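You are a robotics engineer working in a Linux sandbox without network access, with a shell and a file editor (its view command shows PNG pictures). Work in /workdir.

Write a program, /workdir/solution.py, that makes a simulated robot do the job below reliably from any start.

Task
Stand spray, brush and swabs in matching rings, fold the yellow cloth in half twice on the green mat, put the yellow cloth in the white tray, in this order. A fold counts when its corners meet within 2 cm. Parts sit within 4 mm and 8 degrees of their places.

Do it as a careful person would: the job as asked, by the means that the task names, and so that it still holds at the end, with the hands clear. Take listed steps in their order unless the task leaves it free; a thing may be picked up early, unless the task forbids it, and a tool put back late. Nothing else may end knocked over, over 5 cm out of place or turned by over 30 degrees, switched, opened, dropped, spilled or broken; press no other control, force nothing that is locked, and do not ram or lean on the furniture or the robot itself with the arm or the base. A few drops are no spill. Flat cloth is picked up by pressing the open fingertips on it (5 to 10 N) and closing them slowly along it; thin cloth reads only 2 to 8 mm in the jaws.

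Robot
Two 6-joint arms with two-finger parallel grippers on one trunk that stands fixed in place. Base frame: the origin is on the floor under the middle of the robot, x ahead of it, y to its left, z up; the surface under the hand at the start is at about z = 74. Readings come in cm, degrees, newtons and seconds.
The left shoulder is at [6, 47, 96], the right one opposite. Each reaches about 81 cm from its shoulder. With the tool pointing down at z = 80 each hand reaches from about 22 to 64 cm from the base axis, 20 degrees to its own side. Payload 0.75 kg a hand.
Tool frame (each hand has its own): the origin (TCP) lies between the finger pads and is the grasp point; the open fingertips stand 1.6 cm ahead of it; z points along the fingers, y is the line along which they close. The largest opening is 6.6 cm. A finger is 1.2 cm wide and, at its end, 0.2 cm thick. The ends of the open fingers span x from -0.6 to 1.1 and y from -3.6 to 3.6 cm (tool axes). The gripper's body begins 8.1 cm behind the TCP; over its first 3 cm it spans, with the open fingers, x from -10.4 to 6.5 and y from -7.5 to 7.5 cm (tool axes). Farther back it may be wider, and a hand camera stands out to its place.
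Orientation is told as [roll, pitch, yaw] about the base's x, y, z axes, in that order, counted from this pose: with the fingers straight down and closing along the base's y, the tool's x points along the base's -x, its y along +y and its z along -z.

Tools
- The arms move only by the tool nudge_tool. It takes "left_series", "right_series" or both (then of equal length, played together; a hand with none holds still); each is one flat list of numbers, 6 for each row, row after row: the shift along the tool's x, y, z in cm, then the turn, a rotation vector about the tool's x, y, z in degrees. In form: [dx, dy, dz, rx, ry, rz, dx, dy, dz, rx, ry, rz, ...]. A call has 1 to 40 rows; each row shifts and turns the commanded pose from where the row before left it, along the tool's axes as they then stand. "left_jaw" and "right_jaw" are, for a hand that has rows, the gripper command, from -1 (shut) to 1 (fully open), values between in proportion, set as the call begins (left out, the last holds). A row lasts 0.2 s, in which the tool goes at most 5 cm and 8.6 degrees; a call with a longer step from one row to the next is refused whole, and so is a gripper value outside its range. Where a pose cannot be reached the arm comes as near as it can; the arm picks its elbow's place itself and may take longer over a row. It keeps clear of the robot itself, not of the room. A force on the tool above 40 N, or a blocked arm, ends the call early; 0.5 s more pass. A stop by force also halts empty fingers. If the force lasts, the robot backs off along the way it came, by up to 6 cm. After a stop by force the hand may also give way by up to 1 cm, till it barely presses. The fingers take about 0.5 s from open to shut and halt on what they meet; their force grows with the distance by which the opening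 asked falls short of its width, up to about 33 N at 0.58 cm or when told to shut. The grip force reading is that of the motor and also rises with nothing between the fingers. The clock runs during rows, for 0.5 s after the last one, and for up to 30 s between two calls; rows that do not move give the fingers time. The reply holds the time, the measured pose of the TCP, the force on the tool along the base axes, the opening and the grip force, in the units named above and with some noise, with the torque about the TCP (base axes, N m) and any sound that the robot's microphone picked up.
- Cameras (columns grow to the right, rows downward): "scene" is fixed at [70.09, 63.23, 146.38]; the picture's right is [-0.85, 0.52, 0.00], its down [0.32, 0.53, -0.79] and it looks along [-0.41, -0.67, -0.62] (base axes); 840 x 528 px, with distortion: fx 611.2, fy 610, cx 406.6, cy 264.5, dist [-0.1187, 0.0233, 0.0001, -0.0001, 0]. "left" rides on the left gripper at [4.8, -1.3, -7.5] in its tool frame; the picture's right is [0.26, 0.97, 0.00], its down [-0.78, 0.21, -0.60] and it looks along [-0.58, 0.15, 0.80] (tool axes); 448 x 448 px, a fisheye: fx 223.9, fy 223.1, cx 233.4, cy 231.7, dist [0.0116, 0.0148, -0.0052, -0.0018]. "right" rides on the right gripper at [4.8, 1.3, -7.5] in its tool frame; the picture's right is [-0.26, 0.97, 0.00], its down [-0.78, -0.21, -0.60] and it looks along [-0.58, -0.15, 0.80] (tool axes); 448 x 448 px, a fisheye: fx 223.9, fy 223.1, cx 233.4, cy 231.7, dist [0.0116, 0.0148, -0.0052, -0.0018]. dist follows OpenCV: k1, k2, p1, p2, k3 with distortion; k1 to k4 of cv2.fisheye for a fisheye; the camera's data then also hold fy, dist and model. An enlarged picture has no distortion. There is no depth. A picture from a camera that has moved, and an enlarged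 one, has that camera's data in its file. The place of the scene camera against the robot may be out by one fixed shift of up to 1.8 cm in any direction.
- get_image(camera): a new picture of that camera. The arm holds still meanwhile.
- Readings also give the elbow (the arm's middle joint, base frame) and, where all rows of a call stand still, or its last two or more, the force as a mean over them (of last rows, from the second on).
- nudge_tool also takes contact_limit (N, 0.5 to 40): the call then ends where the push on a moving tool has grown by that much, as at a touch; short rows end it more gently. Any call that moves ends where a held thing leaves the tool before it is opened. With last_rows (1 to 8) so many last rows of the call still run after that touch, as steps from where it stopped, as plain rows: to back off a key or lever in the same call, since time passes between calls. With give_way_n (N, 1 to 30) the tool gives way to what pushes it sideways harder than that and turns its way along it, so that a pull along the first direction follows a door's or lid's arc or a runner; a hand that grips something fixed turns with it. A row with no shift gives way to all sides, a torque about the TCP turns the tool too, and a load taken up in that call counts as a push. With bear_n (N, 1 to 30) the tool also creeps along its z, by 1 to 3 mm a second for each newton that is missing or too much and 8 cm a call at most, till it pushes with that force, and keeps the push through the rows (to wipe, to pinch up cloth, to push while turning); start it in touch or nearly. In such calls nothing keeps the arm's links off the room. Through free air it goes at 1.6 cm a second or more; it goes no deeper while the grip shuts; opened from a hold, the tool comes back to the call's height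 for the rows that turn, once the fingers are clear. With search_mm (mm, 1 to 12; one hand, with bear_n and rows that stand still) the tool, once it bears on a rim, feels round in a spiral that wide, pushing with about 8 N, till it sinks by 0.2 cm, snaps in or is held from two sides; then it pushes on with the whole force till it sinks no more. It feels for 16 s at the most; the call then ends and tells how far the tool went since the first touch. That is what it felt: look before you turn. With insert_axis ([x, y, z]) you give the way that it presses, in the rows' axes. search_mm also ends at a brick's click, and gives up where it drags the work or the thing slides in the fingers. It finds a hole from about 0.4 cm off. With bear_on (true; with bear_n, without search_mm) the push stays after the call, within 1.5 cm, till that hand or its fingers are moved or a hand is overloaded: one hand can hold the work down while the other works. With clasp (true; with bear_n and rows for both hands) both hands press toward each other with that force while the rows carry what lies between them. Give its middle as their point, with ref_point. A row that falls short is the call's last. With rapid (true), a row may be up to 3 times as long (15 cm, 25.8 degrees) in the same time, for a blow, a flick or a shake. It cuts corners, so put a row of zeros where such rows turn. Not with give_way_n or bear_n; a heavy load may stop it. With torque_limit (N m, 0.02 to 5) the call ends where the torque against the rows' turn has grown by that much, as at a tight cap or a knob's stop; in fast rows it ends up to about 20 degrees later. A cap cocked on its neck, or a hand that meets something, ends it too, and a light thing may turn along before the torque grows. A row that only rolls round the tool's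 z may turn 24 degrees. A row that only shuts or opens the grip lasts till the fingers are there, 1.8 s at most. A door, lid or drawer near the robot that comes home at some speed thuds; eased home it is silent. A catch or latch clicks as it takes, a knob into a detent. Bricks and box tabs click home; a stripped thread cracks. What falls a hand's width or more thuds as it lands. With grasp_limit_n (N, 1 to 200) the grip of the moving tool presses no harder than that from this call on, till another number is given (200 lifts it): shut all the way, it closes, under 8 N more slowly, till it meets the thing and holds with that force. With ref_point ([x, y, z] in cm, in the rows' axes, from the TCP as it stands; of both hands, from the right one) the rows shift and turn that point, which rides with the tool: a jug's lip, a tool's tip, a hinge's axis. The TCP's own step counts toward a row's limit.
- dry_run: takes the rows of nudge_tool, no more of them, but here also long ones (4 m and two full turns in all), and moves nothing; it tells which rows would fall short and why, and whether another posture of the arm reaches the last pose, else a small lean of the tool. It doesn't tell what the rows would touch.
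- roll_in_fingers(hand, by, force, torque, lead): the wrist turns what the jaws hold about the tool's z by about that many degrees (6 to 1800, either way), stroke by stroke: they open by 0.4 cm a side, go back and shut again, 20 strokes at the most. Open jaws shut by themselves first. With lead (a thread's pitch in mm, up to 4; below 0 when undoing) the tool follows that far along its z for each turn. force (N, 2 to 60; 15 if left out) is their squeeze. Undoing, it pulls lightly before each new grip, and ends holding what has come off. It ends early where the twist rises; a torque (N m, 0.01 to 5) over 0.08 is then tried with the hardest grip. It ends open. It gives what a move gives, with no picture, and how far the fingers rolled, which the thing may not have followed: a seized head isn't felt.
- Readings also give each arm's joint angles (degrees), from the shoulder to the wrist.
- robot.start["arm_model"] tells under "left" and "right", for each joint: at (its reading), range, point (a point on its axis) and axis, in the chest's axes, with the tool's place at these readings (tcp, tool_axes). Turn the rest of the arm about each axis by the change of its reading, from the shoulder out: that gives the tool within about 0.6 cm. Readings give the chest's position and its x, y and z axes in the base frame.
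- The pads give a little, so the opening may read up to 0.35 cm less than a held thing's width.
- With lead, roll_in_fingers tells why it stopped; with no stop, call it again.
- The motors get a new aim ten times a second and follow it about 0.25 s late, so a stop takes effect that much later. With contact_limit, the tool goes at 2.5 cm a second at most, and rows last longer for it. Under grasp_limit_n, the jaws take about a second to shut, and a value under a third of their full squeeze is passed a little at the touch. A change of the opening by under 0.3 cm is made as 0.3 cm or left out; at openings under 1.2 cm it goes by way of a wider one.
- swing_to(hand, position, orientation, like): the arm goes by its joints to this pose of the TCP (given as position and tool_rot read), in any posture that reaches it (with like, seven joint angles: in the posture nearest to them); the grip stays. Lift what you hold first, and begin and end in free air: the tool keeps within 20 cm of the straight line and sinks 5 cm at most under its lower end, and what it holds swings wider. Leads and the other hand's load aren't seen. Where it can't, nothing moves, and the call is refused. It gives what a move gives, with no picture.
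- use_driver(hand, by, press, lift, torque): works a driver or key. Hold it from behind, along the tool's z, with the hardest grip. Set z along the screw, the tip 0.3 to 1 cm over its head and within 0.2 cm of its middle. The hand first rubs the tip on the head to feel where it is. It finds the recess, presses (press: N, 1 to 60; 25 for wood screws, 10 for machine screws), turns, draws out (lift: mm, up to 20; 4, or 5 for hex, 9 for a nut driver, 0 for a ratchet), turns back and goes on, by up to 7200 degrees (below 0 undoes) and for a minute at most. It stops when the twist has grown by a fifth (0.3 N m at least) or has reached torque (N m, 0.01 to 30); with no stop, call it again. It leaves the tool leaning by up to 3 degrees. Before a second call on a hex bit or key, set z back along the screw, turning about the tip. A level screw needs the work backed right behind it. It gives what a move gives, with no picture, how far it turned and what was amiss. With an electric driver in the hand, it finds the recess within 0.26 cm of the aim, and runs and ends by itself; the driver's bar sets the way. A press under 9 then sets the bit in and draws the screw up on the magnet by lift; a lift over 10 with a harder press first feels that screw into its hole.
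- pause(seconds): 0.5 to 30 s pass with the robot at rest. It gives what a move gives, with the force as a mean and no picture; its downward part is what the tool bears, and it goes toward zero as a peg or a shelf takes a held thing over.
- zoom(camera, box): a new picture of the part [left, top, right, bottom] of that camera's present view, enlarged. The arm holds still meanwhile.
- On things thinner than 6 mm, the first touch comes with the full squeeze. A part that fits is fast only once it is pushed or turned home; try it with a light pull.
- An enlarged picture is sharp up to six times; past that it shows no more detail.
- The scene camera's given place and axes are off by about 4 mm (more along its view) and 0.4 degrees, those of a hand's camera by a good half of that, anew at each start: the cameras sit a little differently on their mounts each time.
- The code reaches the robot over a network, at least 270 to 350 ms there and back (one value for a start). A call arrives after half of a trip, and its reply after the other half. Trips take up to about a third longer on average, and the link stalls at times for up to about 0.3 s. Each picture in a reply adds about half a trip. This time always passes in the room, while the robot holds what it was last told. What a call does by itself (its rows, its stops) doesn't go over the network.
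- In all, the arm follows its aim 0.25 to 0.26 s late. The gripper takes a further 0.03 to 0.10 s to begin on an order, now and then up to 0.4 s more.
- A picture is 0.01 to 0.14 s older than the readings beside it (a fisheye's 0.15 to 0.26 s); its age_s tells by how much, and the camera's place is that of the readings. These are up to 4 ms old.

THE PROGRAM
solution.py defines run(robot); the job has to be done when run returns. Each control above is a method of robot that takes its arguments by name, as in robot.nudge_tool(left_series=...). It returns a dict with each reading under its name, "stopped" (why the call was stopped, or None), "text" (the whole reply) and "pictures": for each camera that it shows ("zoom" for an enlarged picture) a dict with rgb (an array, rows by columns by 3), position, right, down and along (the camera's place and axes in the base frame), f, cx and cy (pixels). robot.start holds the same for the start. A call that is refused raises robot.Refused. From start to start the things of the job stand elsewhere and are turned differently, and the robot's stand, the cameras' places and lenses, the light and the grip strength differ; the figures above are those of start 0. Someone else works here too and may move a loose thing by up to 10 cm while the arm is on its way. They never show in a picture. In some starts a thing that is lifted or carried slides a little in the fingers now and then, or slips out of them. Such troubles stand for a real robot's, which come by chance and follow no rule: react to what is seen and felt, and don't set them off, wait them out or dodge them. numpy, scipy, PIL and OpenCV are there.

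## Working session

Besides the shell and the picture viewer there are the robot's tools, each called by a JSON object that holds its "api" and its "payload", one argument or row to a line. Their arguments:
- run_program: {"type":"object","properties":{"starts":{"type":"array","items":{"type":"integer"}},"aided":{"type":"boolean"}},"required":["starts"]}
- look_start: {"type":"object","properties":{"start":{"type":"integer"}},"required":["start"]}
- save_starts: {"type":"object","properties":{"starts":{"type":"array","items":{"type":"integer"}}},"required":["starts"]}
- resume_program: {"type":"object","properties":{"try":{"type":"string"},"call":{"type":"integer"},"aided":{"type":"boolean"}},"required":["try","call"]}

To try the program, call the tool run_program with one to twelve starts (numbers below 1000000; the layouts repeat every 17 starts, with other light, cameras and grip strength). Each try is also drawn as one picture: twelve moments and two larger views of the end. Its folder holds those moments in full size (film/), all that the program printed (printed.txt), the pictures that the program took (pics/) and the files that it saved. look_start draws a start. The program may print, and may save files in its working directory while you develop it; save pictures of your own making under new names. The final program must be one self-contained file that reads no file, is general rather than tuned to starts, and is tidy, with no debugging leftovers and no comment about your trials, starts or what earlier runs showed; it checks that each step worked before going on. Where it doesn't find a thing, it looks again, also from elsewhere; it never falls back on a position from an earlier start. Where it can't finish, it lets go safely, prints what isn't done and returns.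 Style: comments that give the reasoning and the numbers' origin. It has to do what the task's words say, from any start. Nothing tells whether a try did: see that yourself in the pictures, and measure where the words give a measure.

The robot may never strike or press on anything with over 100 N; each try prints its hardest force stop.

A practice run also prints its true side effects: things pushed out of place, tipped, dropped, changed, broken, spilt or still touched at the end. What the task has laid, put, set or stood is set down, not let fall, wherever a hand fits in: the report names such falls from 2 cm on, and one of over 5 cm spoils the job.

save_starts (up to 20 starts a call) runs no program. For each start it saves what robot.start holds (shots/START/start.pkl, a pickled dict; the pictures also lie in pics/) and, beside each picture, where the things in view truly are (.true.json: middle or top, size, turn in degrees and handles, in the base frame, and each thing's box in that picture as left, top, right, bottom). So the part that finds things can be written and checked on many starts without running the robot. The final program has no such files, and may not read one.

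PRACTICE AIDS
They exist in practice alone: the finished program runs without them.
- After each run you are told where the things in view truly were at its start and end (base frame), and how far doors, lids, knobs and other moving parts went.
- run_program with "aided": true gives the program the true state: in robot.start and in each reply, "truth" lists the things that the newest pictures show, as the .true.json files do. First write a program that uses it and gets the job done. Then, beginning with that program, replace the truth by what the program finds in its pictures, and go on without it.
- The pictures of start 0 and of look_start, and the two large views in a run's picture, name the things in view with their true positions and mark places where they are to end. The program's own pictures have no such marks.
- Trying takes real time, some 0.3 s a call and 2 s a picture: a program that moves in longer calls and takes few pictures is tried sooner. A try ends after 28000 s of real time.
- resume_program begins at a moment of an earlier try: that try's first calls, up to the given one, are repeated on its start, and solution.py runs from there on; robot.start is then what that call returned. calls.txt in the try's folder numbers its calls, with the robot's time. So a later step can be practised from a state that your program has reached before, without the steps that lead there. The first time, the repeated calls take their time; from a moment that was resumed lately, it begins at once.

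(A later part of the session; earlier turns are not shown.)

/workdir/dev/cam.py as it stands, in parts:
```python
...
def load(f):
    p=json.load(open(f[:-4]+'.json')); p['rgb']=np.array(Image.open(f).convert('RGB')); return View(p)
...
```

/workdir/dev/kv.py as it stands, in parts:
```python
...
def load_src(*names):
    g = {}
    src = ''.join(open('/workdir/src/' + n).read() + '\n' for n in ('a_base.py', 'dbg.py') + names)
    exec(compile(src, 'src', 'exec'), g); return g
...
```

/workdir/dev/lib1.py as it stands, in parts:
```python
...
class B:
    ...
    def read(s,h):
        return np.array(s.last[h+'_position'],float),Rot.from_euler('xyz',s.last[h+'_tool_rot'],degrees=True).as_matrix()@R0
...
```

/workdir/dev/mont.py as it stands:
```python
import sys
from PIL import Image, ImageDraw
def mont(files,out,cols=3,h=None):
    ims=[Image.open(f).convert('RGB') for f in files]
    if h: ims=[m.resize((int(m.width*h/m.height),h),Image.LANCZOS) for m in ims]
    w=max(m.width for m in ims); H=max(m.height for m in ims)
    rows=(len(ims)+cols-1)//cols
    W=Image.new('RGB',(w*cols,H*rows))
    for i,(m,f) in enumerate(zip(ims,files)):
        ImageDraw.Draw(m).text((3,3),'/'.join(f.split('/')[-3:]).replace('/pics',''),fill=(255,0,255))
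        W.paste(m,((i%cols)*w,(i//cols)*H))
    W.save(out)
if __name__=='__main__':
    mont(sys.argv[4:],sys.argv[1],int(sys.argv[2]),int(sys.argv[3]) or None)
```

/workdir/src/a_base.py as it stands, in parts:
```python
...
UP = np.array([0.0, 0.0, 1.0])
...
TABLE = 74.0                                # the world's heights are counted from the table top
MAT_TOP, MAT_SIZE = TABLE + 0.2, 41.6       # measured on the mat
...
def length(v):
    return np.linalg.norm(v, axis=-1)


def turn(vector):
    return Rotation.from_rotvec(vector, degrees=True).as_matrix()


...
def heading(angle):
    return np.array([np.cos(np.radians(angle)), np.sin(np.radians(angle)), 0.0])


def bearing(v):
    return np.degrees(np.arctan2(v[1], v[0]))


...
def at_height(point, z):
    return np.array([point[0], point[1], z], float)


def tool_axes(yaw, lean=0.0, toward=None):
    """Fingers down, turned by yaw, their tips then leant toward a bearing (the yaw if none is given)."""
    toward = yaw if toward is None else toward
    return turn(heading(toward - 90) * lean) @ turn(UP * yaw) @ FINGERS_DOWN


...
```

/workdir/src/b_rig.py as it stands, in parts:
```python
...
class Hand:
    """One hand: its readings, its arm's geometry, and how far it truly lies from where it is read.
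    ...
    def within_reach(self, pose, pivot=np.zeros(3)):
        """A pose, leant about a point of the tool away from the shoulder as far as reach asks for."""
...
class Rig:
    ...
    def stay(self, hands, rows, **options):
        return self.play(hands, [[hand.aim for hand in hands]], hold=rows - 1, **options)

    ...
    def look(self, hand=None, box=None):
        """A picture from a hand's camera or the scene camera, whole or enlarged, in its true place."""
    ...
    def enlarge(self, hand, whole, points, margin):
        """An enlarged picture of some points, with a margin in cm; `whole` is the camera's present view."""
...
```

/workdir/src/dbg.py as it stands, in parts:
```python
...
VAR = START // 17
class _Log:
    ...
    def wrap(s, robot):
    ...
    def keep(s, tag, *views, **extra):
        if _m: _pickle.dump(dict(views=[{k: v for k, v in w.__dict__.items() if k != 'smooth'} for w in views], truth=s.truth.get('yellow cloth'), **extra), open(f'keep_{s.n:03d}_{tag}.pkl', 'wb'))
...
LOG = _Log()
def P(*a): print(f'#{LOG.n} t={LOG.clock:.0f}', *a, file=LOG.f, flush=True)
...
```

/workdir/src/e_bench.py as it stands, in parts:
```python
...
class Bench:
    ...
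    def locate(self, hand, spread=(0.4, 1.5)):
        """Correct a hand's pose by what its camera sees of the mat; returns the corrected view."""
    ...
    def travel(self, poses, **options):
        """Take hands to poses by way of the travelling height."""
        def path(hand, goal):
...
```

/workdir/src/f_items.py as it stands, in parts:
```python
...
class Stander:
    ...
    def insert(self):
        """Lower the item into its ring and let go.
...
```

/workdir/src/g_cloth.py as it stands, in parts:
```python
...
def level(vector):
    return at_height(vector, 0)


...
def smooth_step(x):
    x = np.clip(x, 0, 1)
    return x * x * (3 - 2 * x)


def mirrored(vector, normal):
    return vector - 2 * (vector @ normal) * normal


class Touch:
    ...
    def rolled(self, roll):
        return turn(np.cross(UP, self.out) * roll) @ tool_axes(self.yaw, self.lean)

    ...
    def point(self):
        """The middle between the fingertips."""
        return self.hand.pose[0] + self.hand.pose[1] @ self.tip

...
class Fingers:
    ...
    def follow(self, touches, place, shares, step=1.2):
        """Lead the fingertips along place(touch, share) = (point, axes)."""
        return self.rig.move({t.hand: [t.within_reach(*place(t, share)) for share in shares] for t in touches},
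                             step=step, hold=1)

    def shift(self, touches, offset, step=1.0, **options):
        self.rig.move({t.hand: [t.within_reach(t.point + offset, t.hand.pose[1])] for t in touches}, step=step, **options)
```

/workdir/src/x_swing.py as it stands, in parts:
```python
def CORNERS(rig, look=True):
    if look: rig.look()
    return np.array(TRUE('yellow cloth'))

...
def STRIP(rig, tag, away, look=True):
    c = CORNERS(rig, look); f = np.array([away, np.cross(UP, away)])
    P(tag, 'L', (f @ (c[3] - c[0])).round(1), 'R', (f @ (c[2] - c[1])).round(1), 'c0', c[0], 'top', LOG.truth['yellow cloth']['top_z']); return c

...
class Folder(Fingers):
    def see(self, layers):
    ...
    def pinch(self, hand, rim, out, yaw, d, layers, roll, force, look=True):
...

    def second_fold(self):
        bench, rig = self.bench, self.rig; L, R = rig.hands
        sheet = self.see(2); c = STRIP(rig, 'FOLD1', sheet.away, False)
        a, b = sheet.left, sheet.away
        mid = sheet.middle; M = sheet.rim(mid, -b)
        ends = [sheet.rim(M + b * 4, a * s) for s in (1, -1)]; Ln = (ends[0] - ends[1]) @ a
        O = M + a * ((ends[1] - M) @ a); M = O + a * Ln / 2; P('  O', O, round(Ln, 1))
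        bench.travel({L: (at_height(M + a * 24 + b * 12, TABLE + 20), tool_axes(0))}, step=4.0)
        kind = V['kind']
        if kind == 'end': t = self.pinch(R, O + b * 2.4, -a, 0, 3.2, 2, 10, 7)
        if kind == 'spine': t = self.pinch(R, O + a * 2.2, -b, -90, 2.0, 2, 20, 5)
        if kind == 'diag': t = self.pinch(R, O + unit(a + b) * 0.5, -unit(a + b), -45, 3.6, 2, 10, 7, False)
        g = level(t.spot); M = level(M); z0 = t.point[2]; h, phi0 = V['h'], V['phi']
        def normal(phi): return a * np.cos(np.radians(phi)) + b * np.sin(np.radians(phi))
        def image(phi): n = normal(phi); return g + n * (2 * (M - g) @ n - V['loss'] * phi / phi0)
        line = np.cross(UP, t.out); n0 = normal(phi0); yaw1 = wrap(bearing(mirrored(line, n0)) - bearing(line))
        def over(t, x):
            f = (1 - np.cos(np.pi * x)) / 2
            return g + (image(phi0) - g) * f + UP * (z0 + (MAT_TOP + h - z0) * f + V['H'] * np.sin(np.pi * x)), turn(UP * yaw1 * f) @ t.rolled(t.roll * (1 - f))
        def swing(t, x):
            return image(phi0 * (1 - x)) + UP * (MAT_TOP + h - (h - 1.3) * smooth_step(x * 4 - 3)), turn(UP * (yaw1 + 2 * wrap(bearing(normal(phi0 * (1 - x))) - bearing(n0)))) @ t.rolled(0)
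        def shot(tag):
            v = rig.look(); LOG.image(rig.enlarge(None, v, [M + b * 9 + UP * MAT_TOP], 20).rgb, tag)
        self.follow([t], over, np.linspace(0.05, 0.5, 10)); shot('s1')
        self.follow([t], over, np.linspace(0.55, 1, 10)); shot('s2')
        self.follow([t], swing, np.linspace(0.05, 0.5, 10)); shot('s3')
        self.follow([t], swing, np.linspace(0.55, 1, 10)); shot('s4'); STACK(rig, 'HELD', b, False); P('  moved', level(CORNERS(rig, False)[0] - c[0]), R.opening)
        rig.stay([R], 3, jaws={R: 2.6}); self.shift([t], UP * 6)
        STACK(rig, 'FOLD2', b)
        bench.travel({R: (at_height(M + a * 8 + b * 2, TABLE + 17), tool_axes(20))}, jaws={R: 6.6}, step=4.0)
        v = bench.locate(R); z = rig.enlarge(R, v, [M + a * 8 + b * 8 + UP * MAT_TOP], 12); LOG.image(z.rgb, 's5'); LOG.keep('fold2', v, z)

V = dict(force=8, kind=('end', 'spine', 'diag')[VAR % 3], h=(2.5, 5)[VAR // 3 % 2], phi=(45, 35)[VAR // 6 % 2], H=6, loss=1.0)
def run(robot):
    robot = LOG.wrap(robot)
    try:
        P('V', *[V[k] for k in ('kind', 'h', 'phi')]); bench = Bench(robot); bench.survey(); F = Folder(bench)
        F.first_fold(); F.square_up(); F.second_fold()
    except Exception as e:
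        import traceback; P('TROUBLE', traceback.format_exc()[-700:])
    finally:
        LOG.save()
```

View /tmp/m.png

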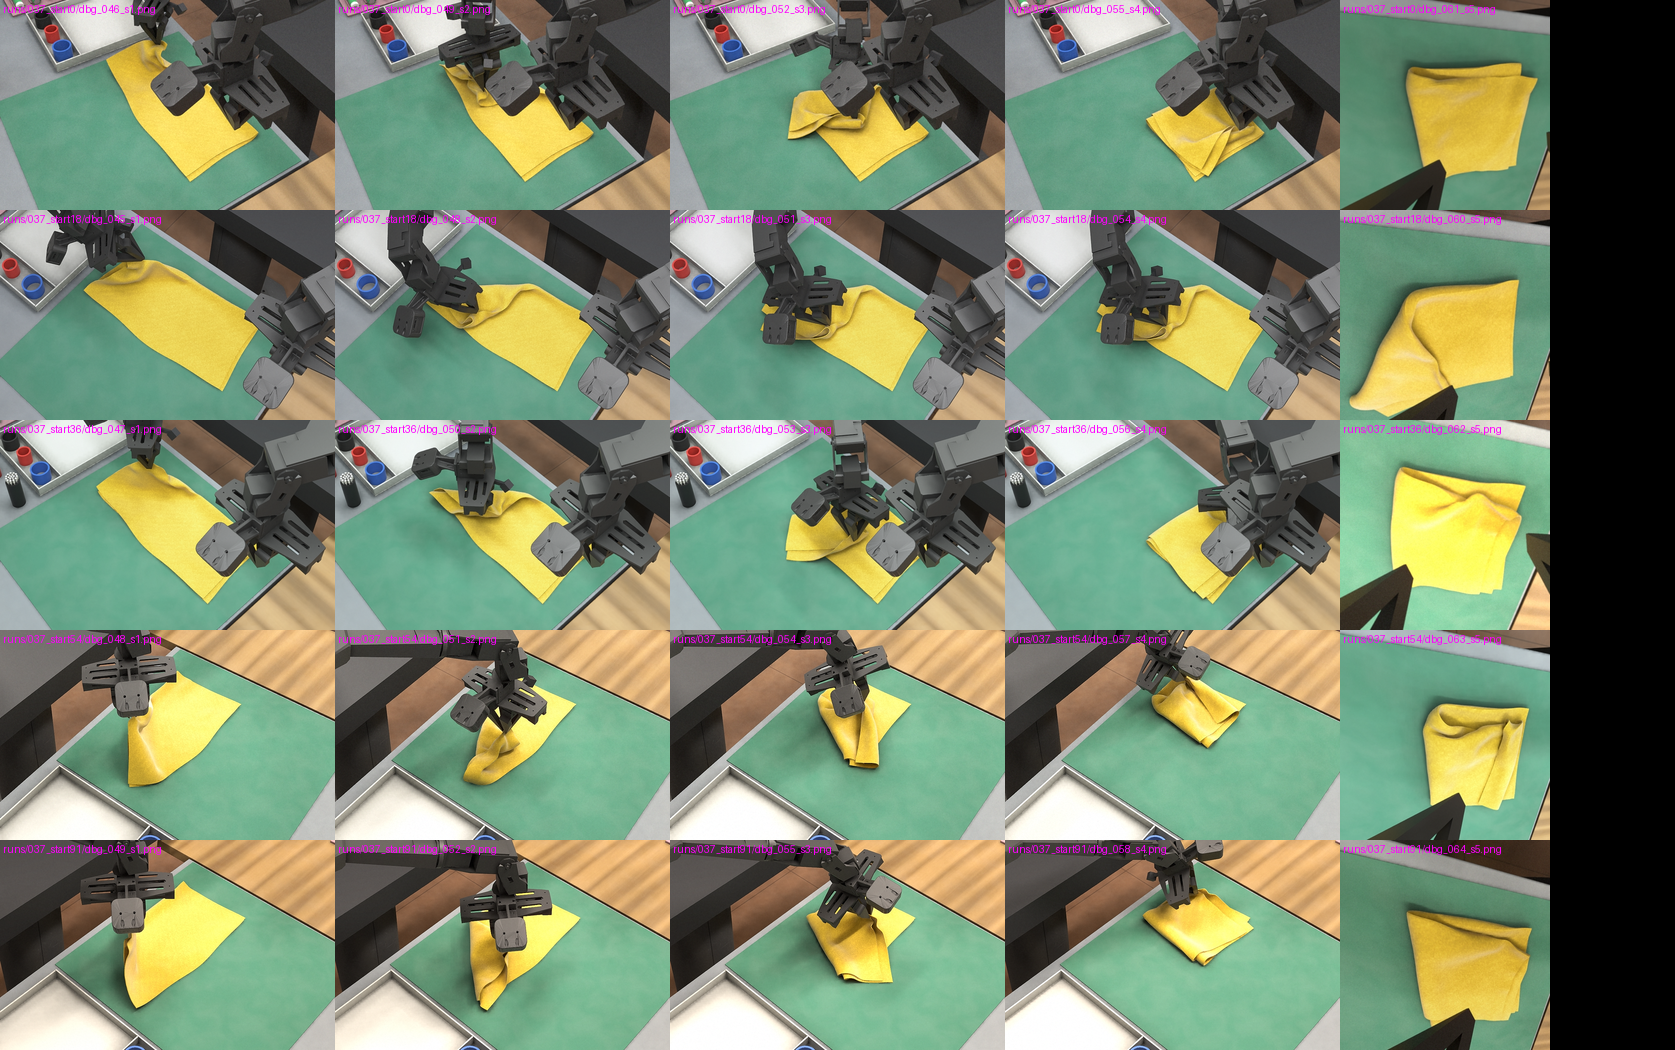

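```bash
cd /workdir; cat > /tmp/r.py <<'E'
import sys; sys.path.insert(0,'/workdir/dev')
from kv import *
G=load_src('b_rig.py'); globals().update(G)
st=pickle.load(open('/workdir/shots/0/start.pkl','rb')); R=Hand('right',st)
print(R.shoulder,R.upper_arm,R.forearm,R.wrist_to_tcp)
tip=np.array([0,0,1.6])
for z in (75.5,79,90):
  print(z,[(d,round(float(np.degrees(np.arccos(-R.within_reach((at_height(R.shoulder+heading(60)*d,z+1.6),tool_axes(60)),tip)[1][2,2]))))) for d in range(60,80,2)])
E
python3 /tmp/r.py; grep -h "text" runs/037_start{0,36,54,91}/out.txt | cut -c1-220 | head; grep -h " O " runs/037_*/out.txt;  python3 dev/mont.py /tmp/m.png 4 400 runs/037_start{0,36,54,91}/dbg_*_s5.png runs/037_start{0,54}/dbg_*_s3.png runs/037_start{0,91}/dbg_*_s4.png
```

```text
[  6.   -47.    95.99] 30.581185392329054 30.00412471644524 19.970843747823977
75.5 [(60, 4), (62, 10), (64, 15), (66, 21), (68, 26), (70, 33), (72, 39), (74, 49), (76, 49), (78, 49)]
79 [(60, 5), (62, 10), (64, 15), (66, 21), (68, 27), (70, 32), (72, 39), (74, 46), (76, 49), (78, 49)]
90 [(60, 10), (62, 15), (64, 20), (66, 25), (68, 31), (70, 36), (72, 42), (74, 48), (76, 49), (78, 49)]
#59 t=102    text: None ['right hand out of reach, approached as far as the arm can: row 9 (row 9: the arm is stretched; short by 0.1 cm and 5.0 degrees)']
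#41 t=78    text: stopped in row 2 (right hand): the held thing left the tool; the commanded pose is now the measured one ['stopped in row 2 (right hand): the held thing left the tool; the commanded pose is now the measu
#61 t=109    text: None ['right hand out of reach, approached as far as the arm can: row 11 (row 11: the arm is stretched; short by 0.1 cm and 4.0 degrees)']
#41 t=77    text: stopped in row 2 (right hand): the held thing left the tool; the commanded pose is now the measured one ['stopped in row 2 (right hand): the held thing left the tool; the commanded pose is now the measu
#62 t=111    text: None ['right hand out of reach, approached as far as the arm can: row 11 (row 11: the arm is stretched; short by 0.0 cm and 4.0 degrees)']
#31 t=54   O [ 30.01 -11.22  74.6 ] 32.0
#31 t=56   O [ 30.41 -11.03  74.6 ] 32.0
#31 t=58   O [ 30.44 -17.64  74.6 ] 31.3
#32 t=57   O [ 28.98 -10.53  74.6 ] 31.9
#31 t=56   O [ 30.85 -14.89  74.6 ] 31.8
    if kind == 'spine': t = self.pinch(R, O + a * 2.2, -b, -90, 2.0, 2, 20, 5)
#32 t=58   O [ 28.74 -10.41  74.6 ] 32.3
```

View /tmp/m.png

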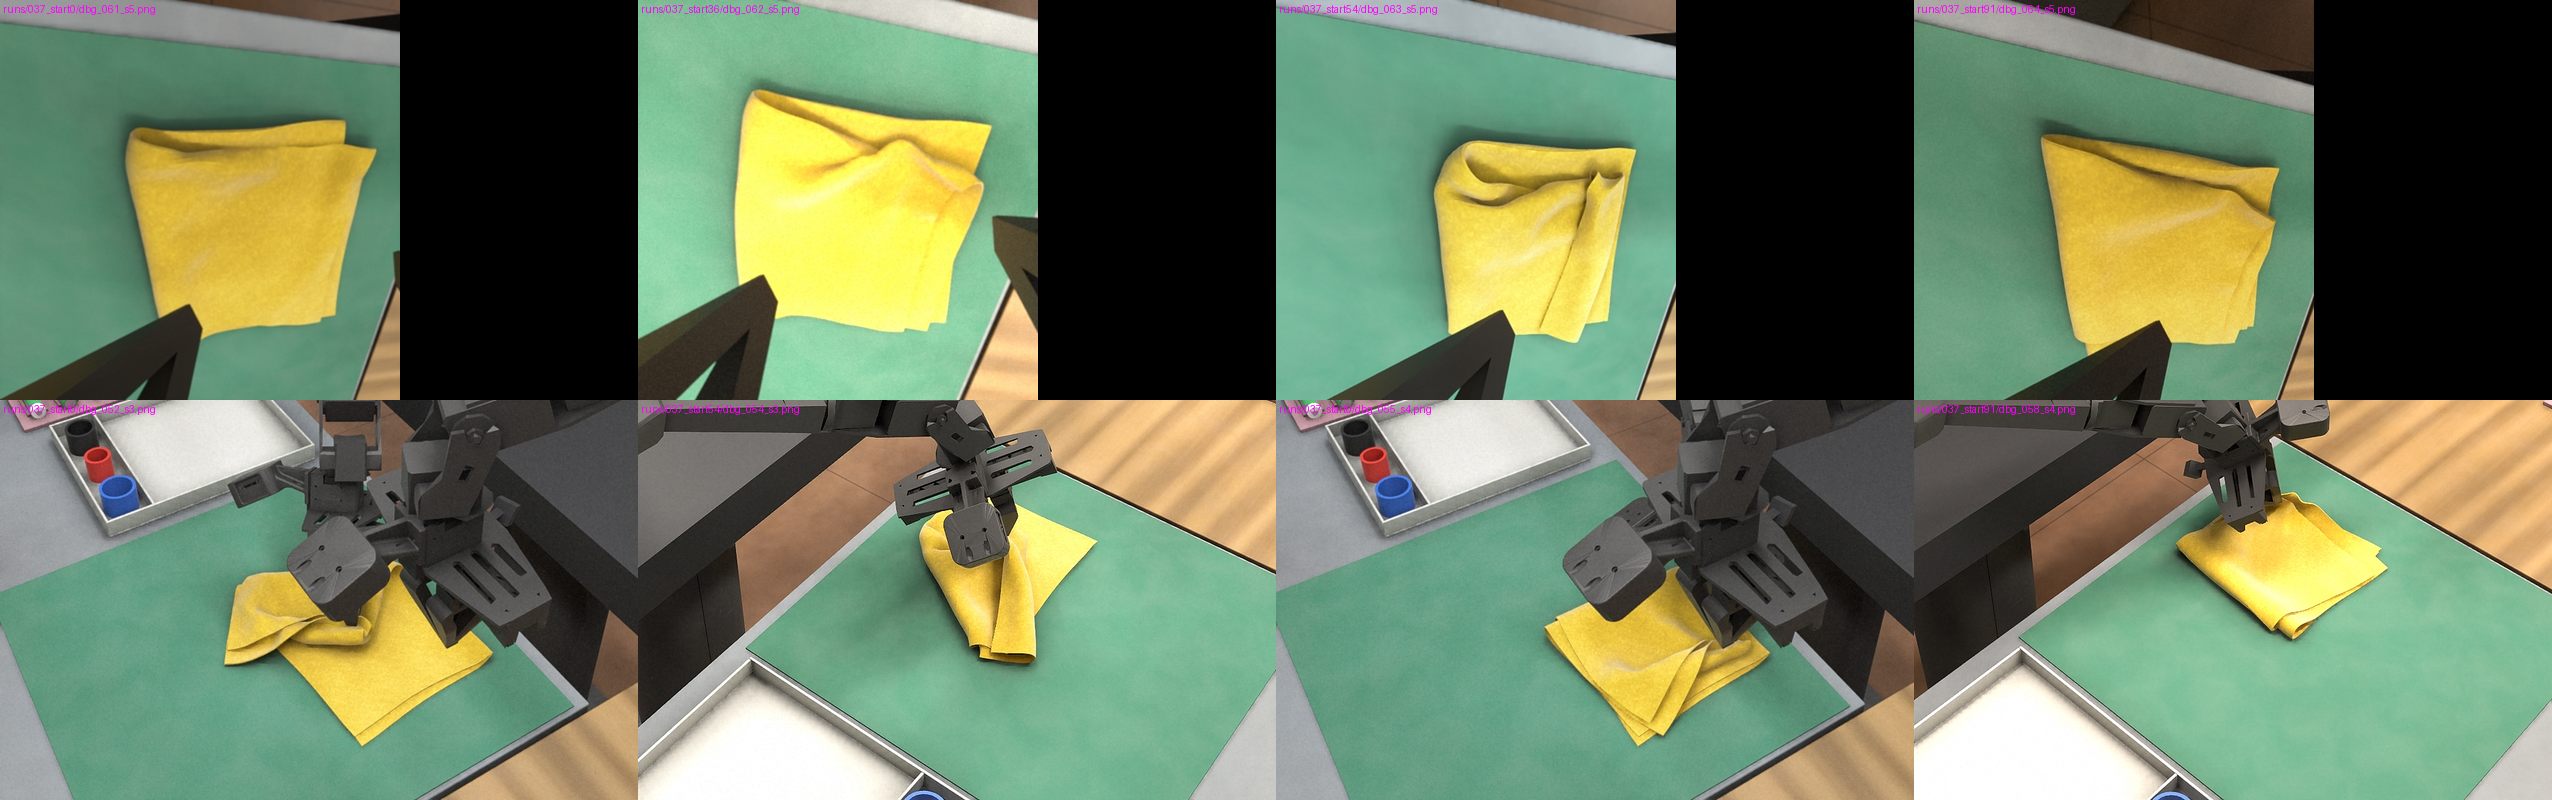

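```bash
cd /workdir/src; cp x_swing.py old/x_swing_037.py; python3 - <<'E'
s=open('x_swing.py').read()
i=s.index('    def second_fold'); j=s.index('def run(robot)')
s=s[:i]+'''    def second_fold(self):
        bench, rig = self.bench, self.rig; L, R = rig.hands
        sheet = self.see(2); c = STRIP(rig, 'FOLD1', sheet.away, False)
        hand = L if V['mode'][2] == 'l' else R; other = R if hand is L else L
        sign = 1 if V['mode'][0] == 'R' else -1; order = [0, 3, 2, 1] if sign > 0 else [1, 2, 3, 0]
        a, b = sheet.left * sign, sheet.away
        def stack(tag, look=True):
            k = CORNERS(rig, look)[order]; d = (k - k[0]) @ np.array([a, b, UP]).T
            P(tag, 'a', d[1:, 0].round(1), 'b', d[1:, 1].round(1), 'z', d[2:, 2].round(1), 'max %.1f' % max(length(p - q) for p in k for q in k)); return d
        mid = sheet.middle; M = sheet.rim(mid, -b)
        ends = [sheet.rim(M + b * 4, a * s) for s in (1, -1)]; Ln = (ends[0] - ends[1]) @ a
        O = M + a * ((ends[1] - M) @ a); M = O + a * Ln / 2; P('  O', O, round(Ln, 1))
        bench.travel({other: (np.array([30, other.side * 40, TABLE + 22.0]), tool_axes(0))}, step=4.0)
        ang, d = V['grip']; out = -(a * np.cos(np.radians(ang)) + b * np.sin(np.radians(ang)))
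        rim = O + b * 2.4 * (1 - ang / 45) - out * 0.5 * ang / 45
        t = self.pinch(hand, rim, out, (90 if sign > 0 else -90) if hand is R and False else 0, d, 2, 10, 7, ang < 10)
        g = level(t.spot); M = level(M); z0 = t.point[2]; h, phi0 = V['h'], V['phi']
        def normal(phi): return a * np.cos(np.radians(phi)) + b * np.sin(np.radians(phi))
        def image(phi): n = normal(phi); return g + n * (2 * (M - g) @ n - V['loss'] * phi / phi0)
        line = np.cross(UP, t.out); n0 = normal(phi0); yaw1 = wrap(bearing(mirrored(line, n0)) - bearing(line))
        if abs(yaw1) > 89: yaw1 = -90 * sign
        def over(t, x):
            f = (1 - np.cos(np.pi * x)) / 2
            return g + (image(phi0) - g) * f + UP * (z0 + (MAT_TOP + h - z0) * f + V['H'] * np.sin(np.pi * x)), turn(UP * yaw1 * f) @ t.rolled(t.roll * (1 - f))
        def swing(t, x):
            return image(phi0 * (1 - x)) + UP * (MAT_TOP + h - (h - 1.4) * smooth_step(x * 4 - 3)), turn(UP * (yaw1 + 2 * wrap(bearing(normal(phi0 * (1 - x))) - bearing(n0)))) @ t.rolled(0)
        def shot(tag):
            v = rig.look(); LOG.image(rig.enlarge(None, v, [M + b * 9 + UP * MAT_TOP], 20).rgb, tag)
        self.follow([t], over, np.linspace(0.05, 1, 20)); shot('s2')
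        self.follow([t], swing, np.linspace(0.05, 0.5, 10)); shot('s3')
        self.follow([t], swing, np.linspace(0.55, 1, 10)); shot('s4'); e = stack('HELD', False); P('  moved', level(CORNERS(rig, False)[order[0]] - c[order[0]]), hand.opening)
        for _ in range(2):
            ea, eb = ((e[2] + e[3] - e[1]) / 2)[:2]; move = -b * eb + a * (-ea - eb)
            if np.hypot(ea, eb) < 0.5 or np.hypot(ea, eb) > 5: break
            p = t.point; self.shift([t], move, 0.5, hold=1); P('  steer', np.round([move @ a, move @ b, (t.point - p) @ a, (t.point - p) @ b], 1)); e = stack('STEER')
        rig.stay([hand], 3, jaws={hand: 2.6}); self.shift([t], UP * 6)
        stack('FOLD2')
        bench.travel({hand: (at_height(M + a * 8 + b * 4 - heading(90) * 0, TABLE + 17), tool_axes(-20 * hand.side))}, jaws={hand: 6.6}, step=4.0)
        v = bench.locate(hand); z = rig.enlarge(hand, v, [M + a * 8 + b * 8 + UP * MAT_TOP], 11); LOG.image(z.rgb, 's5'); LOG.keep('fold2', v, z)

V = dict(force=8, mode=('RLl', 'LRl', 'RLr')[VAR % 3], grip=((45, 3.6), (45, 2.6), (0, 3.0), (22, 3.2))[VAR // 3 % 4], h=2.3, phi=45, H=6, loss=1.0)
'''+s[j:].replace("('kind', 'h', 'phi')","('mode', 'grip')")
open('x_swing.py','w').write(s)
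E
./mk.sh b_rig.py c_mat.py d_solids.py e_bench.py f_items.py g_cloth.py x_swing.py
```

```text
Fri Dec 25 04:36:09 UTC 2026
```

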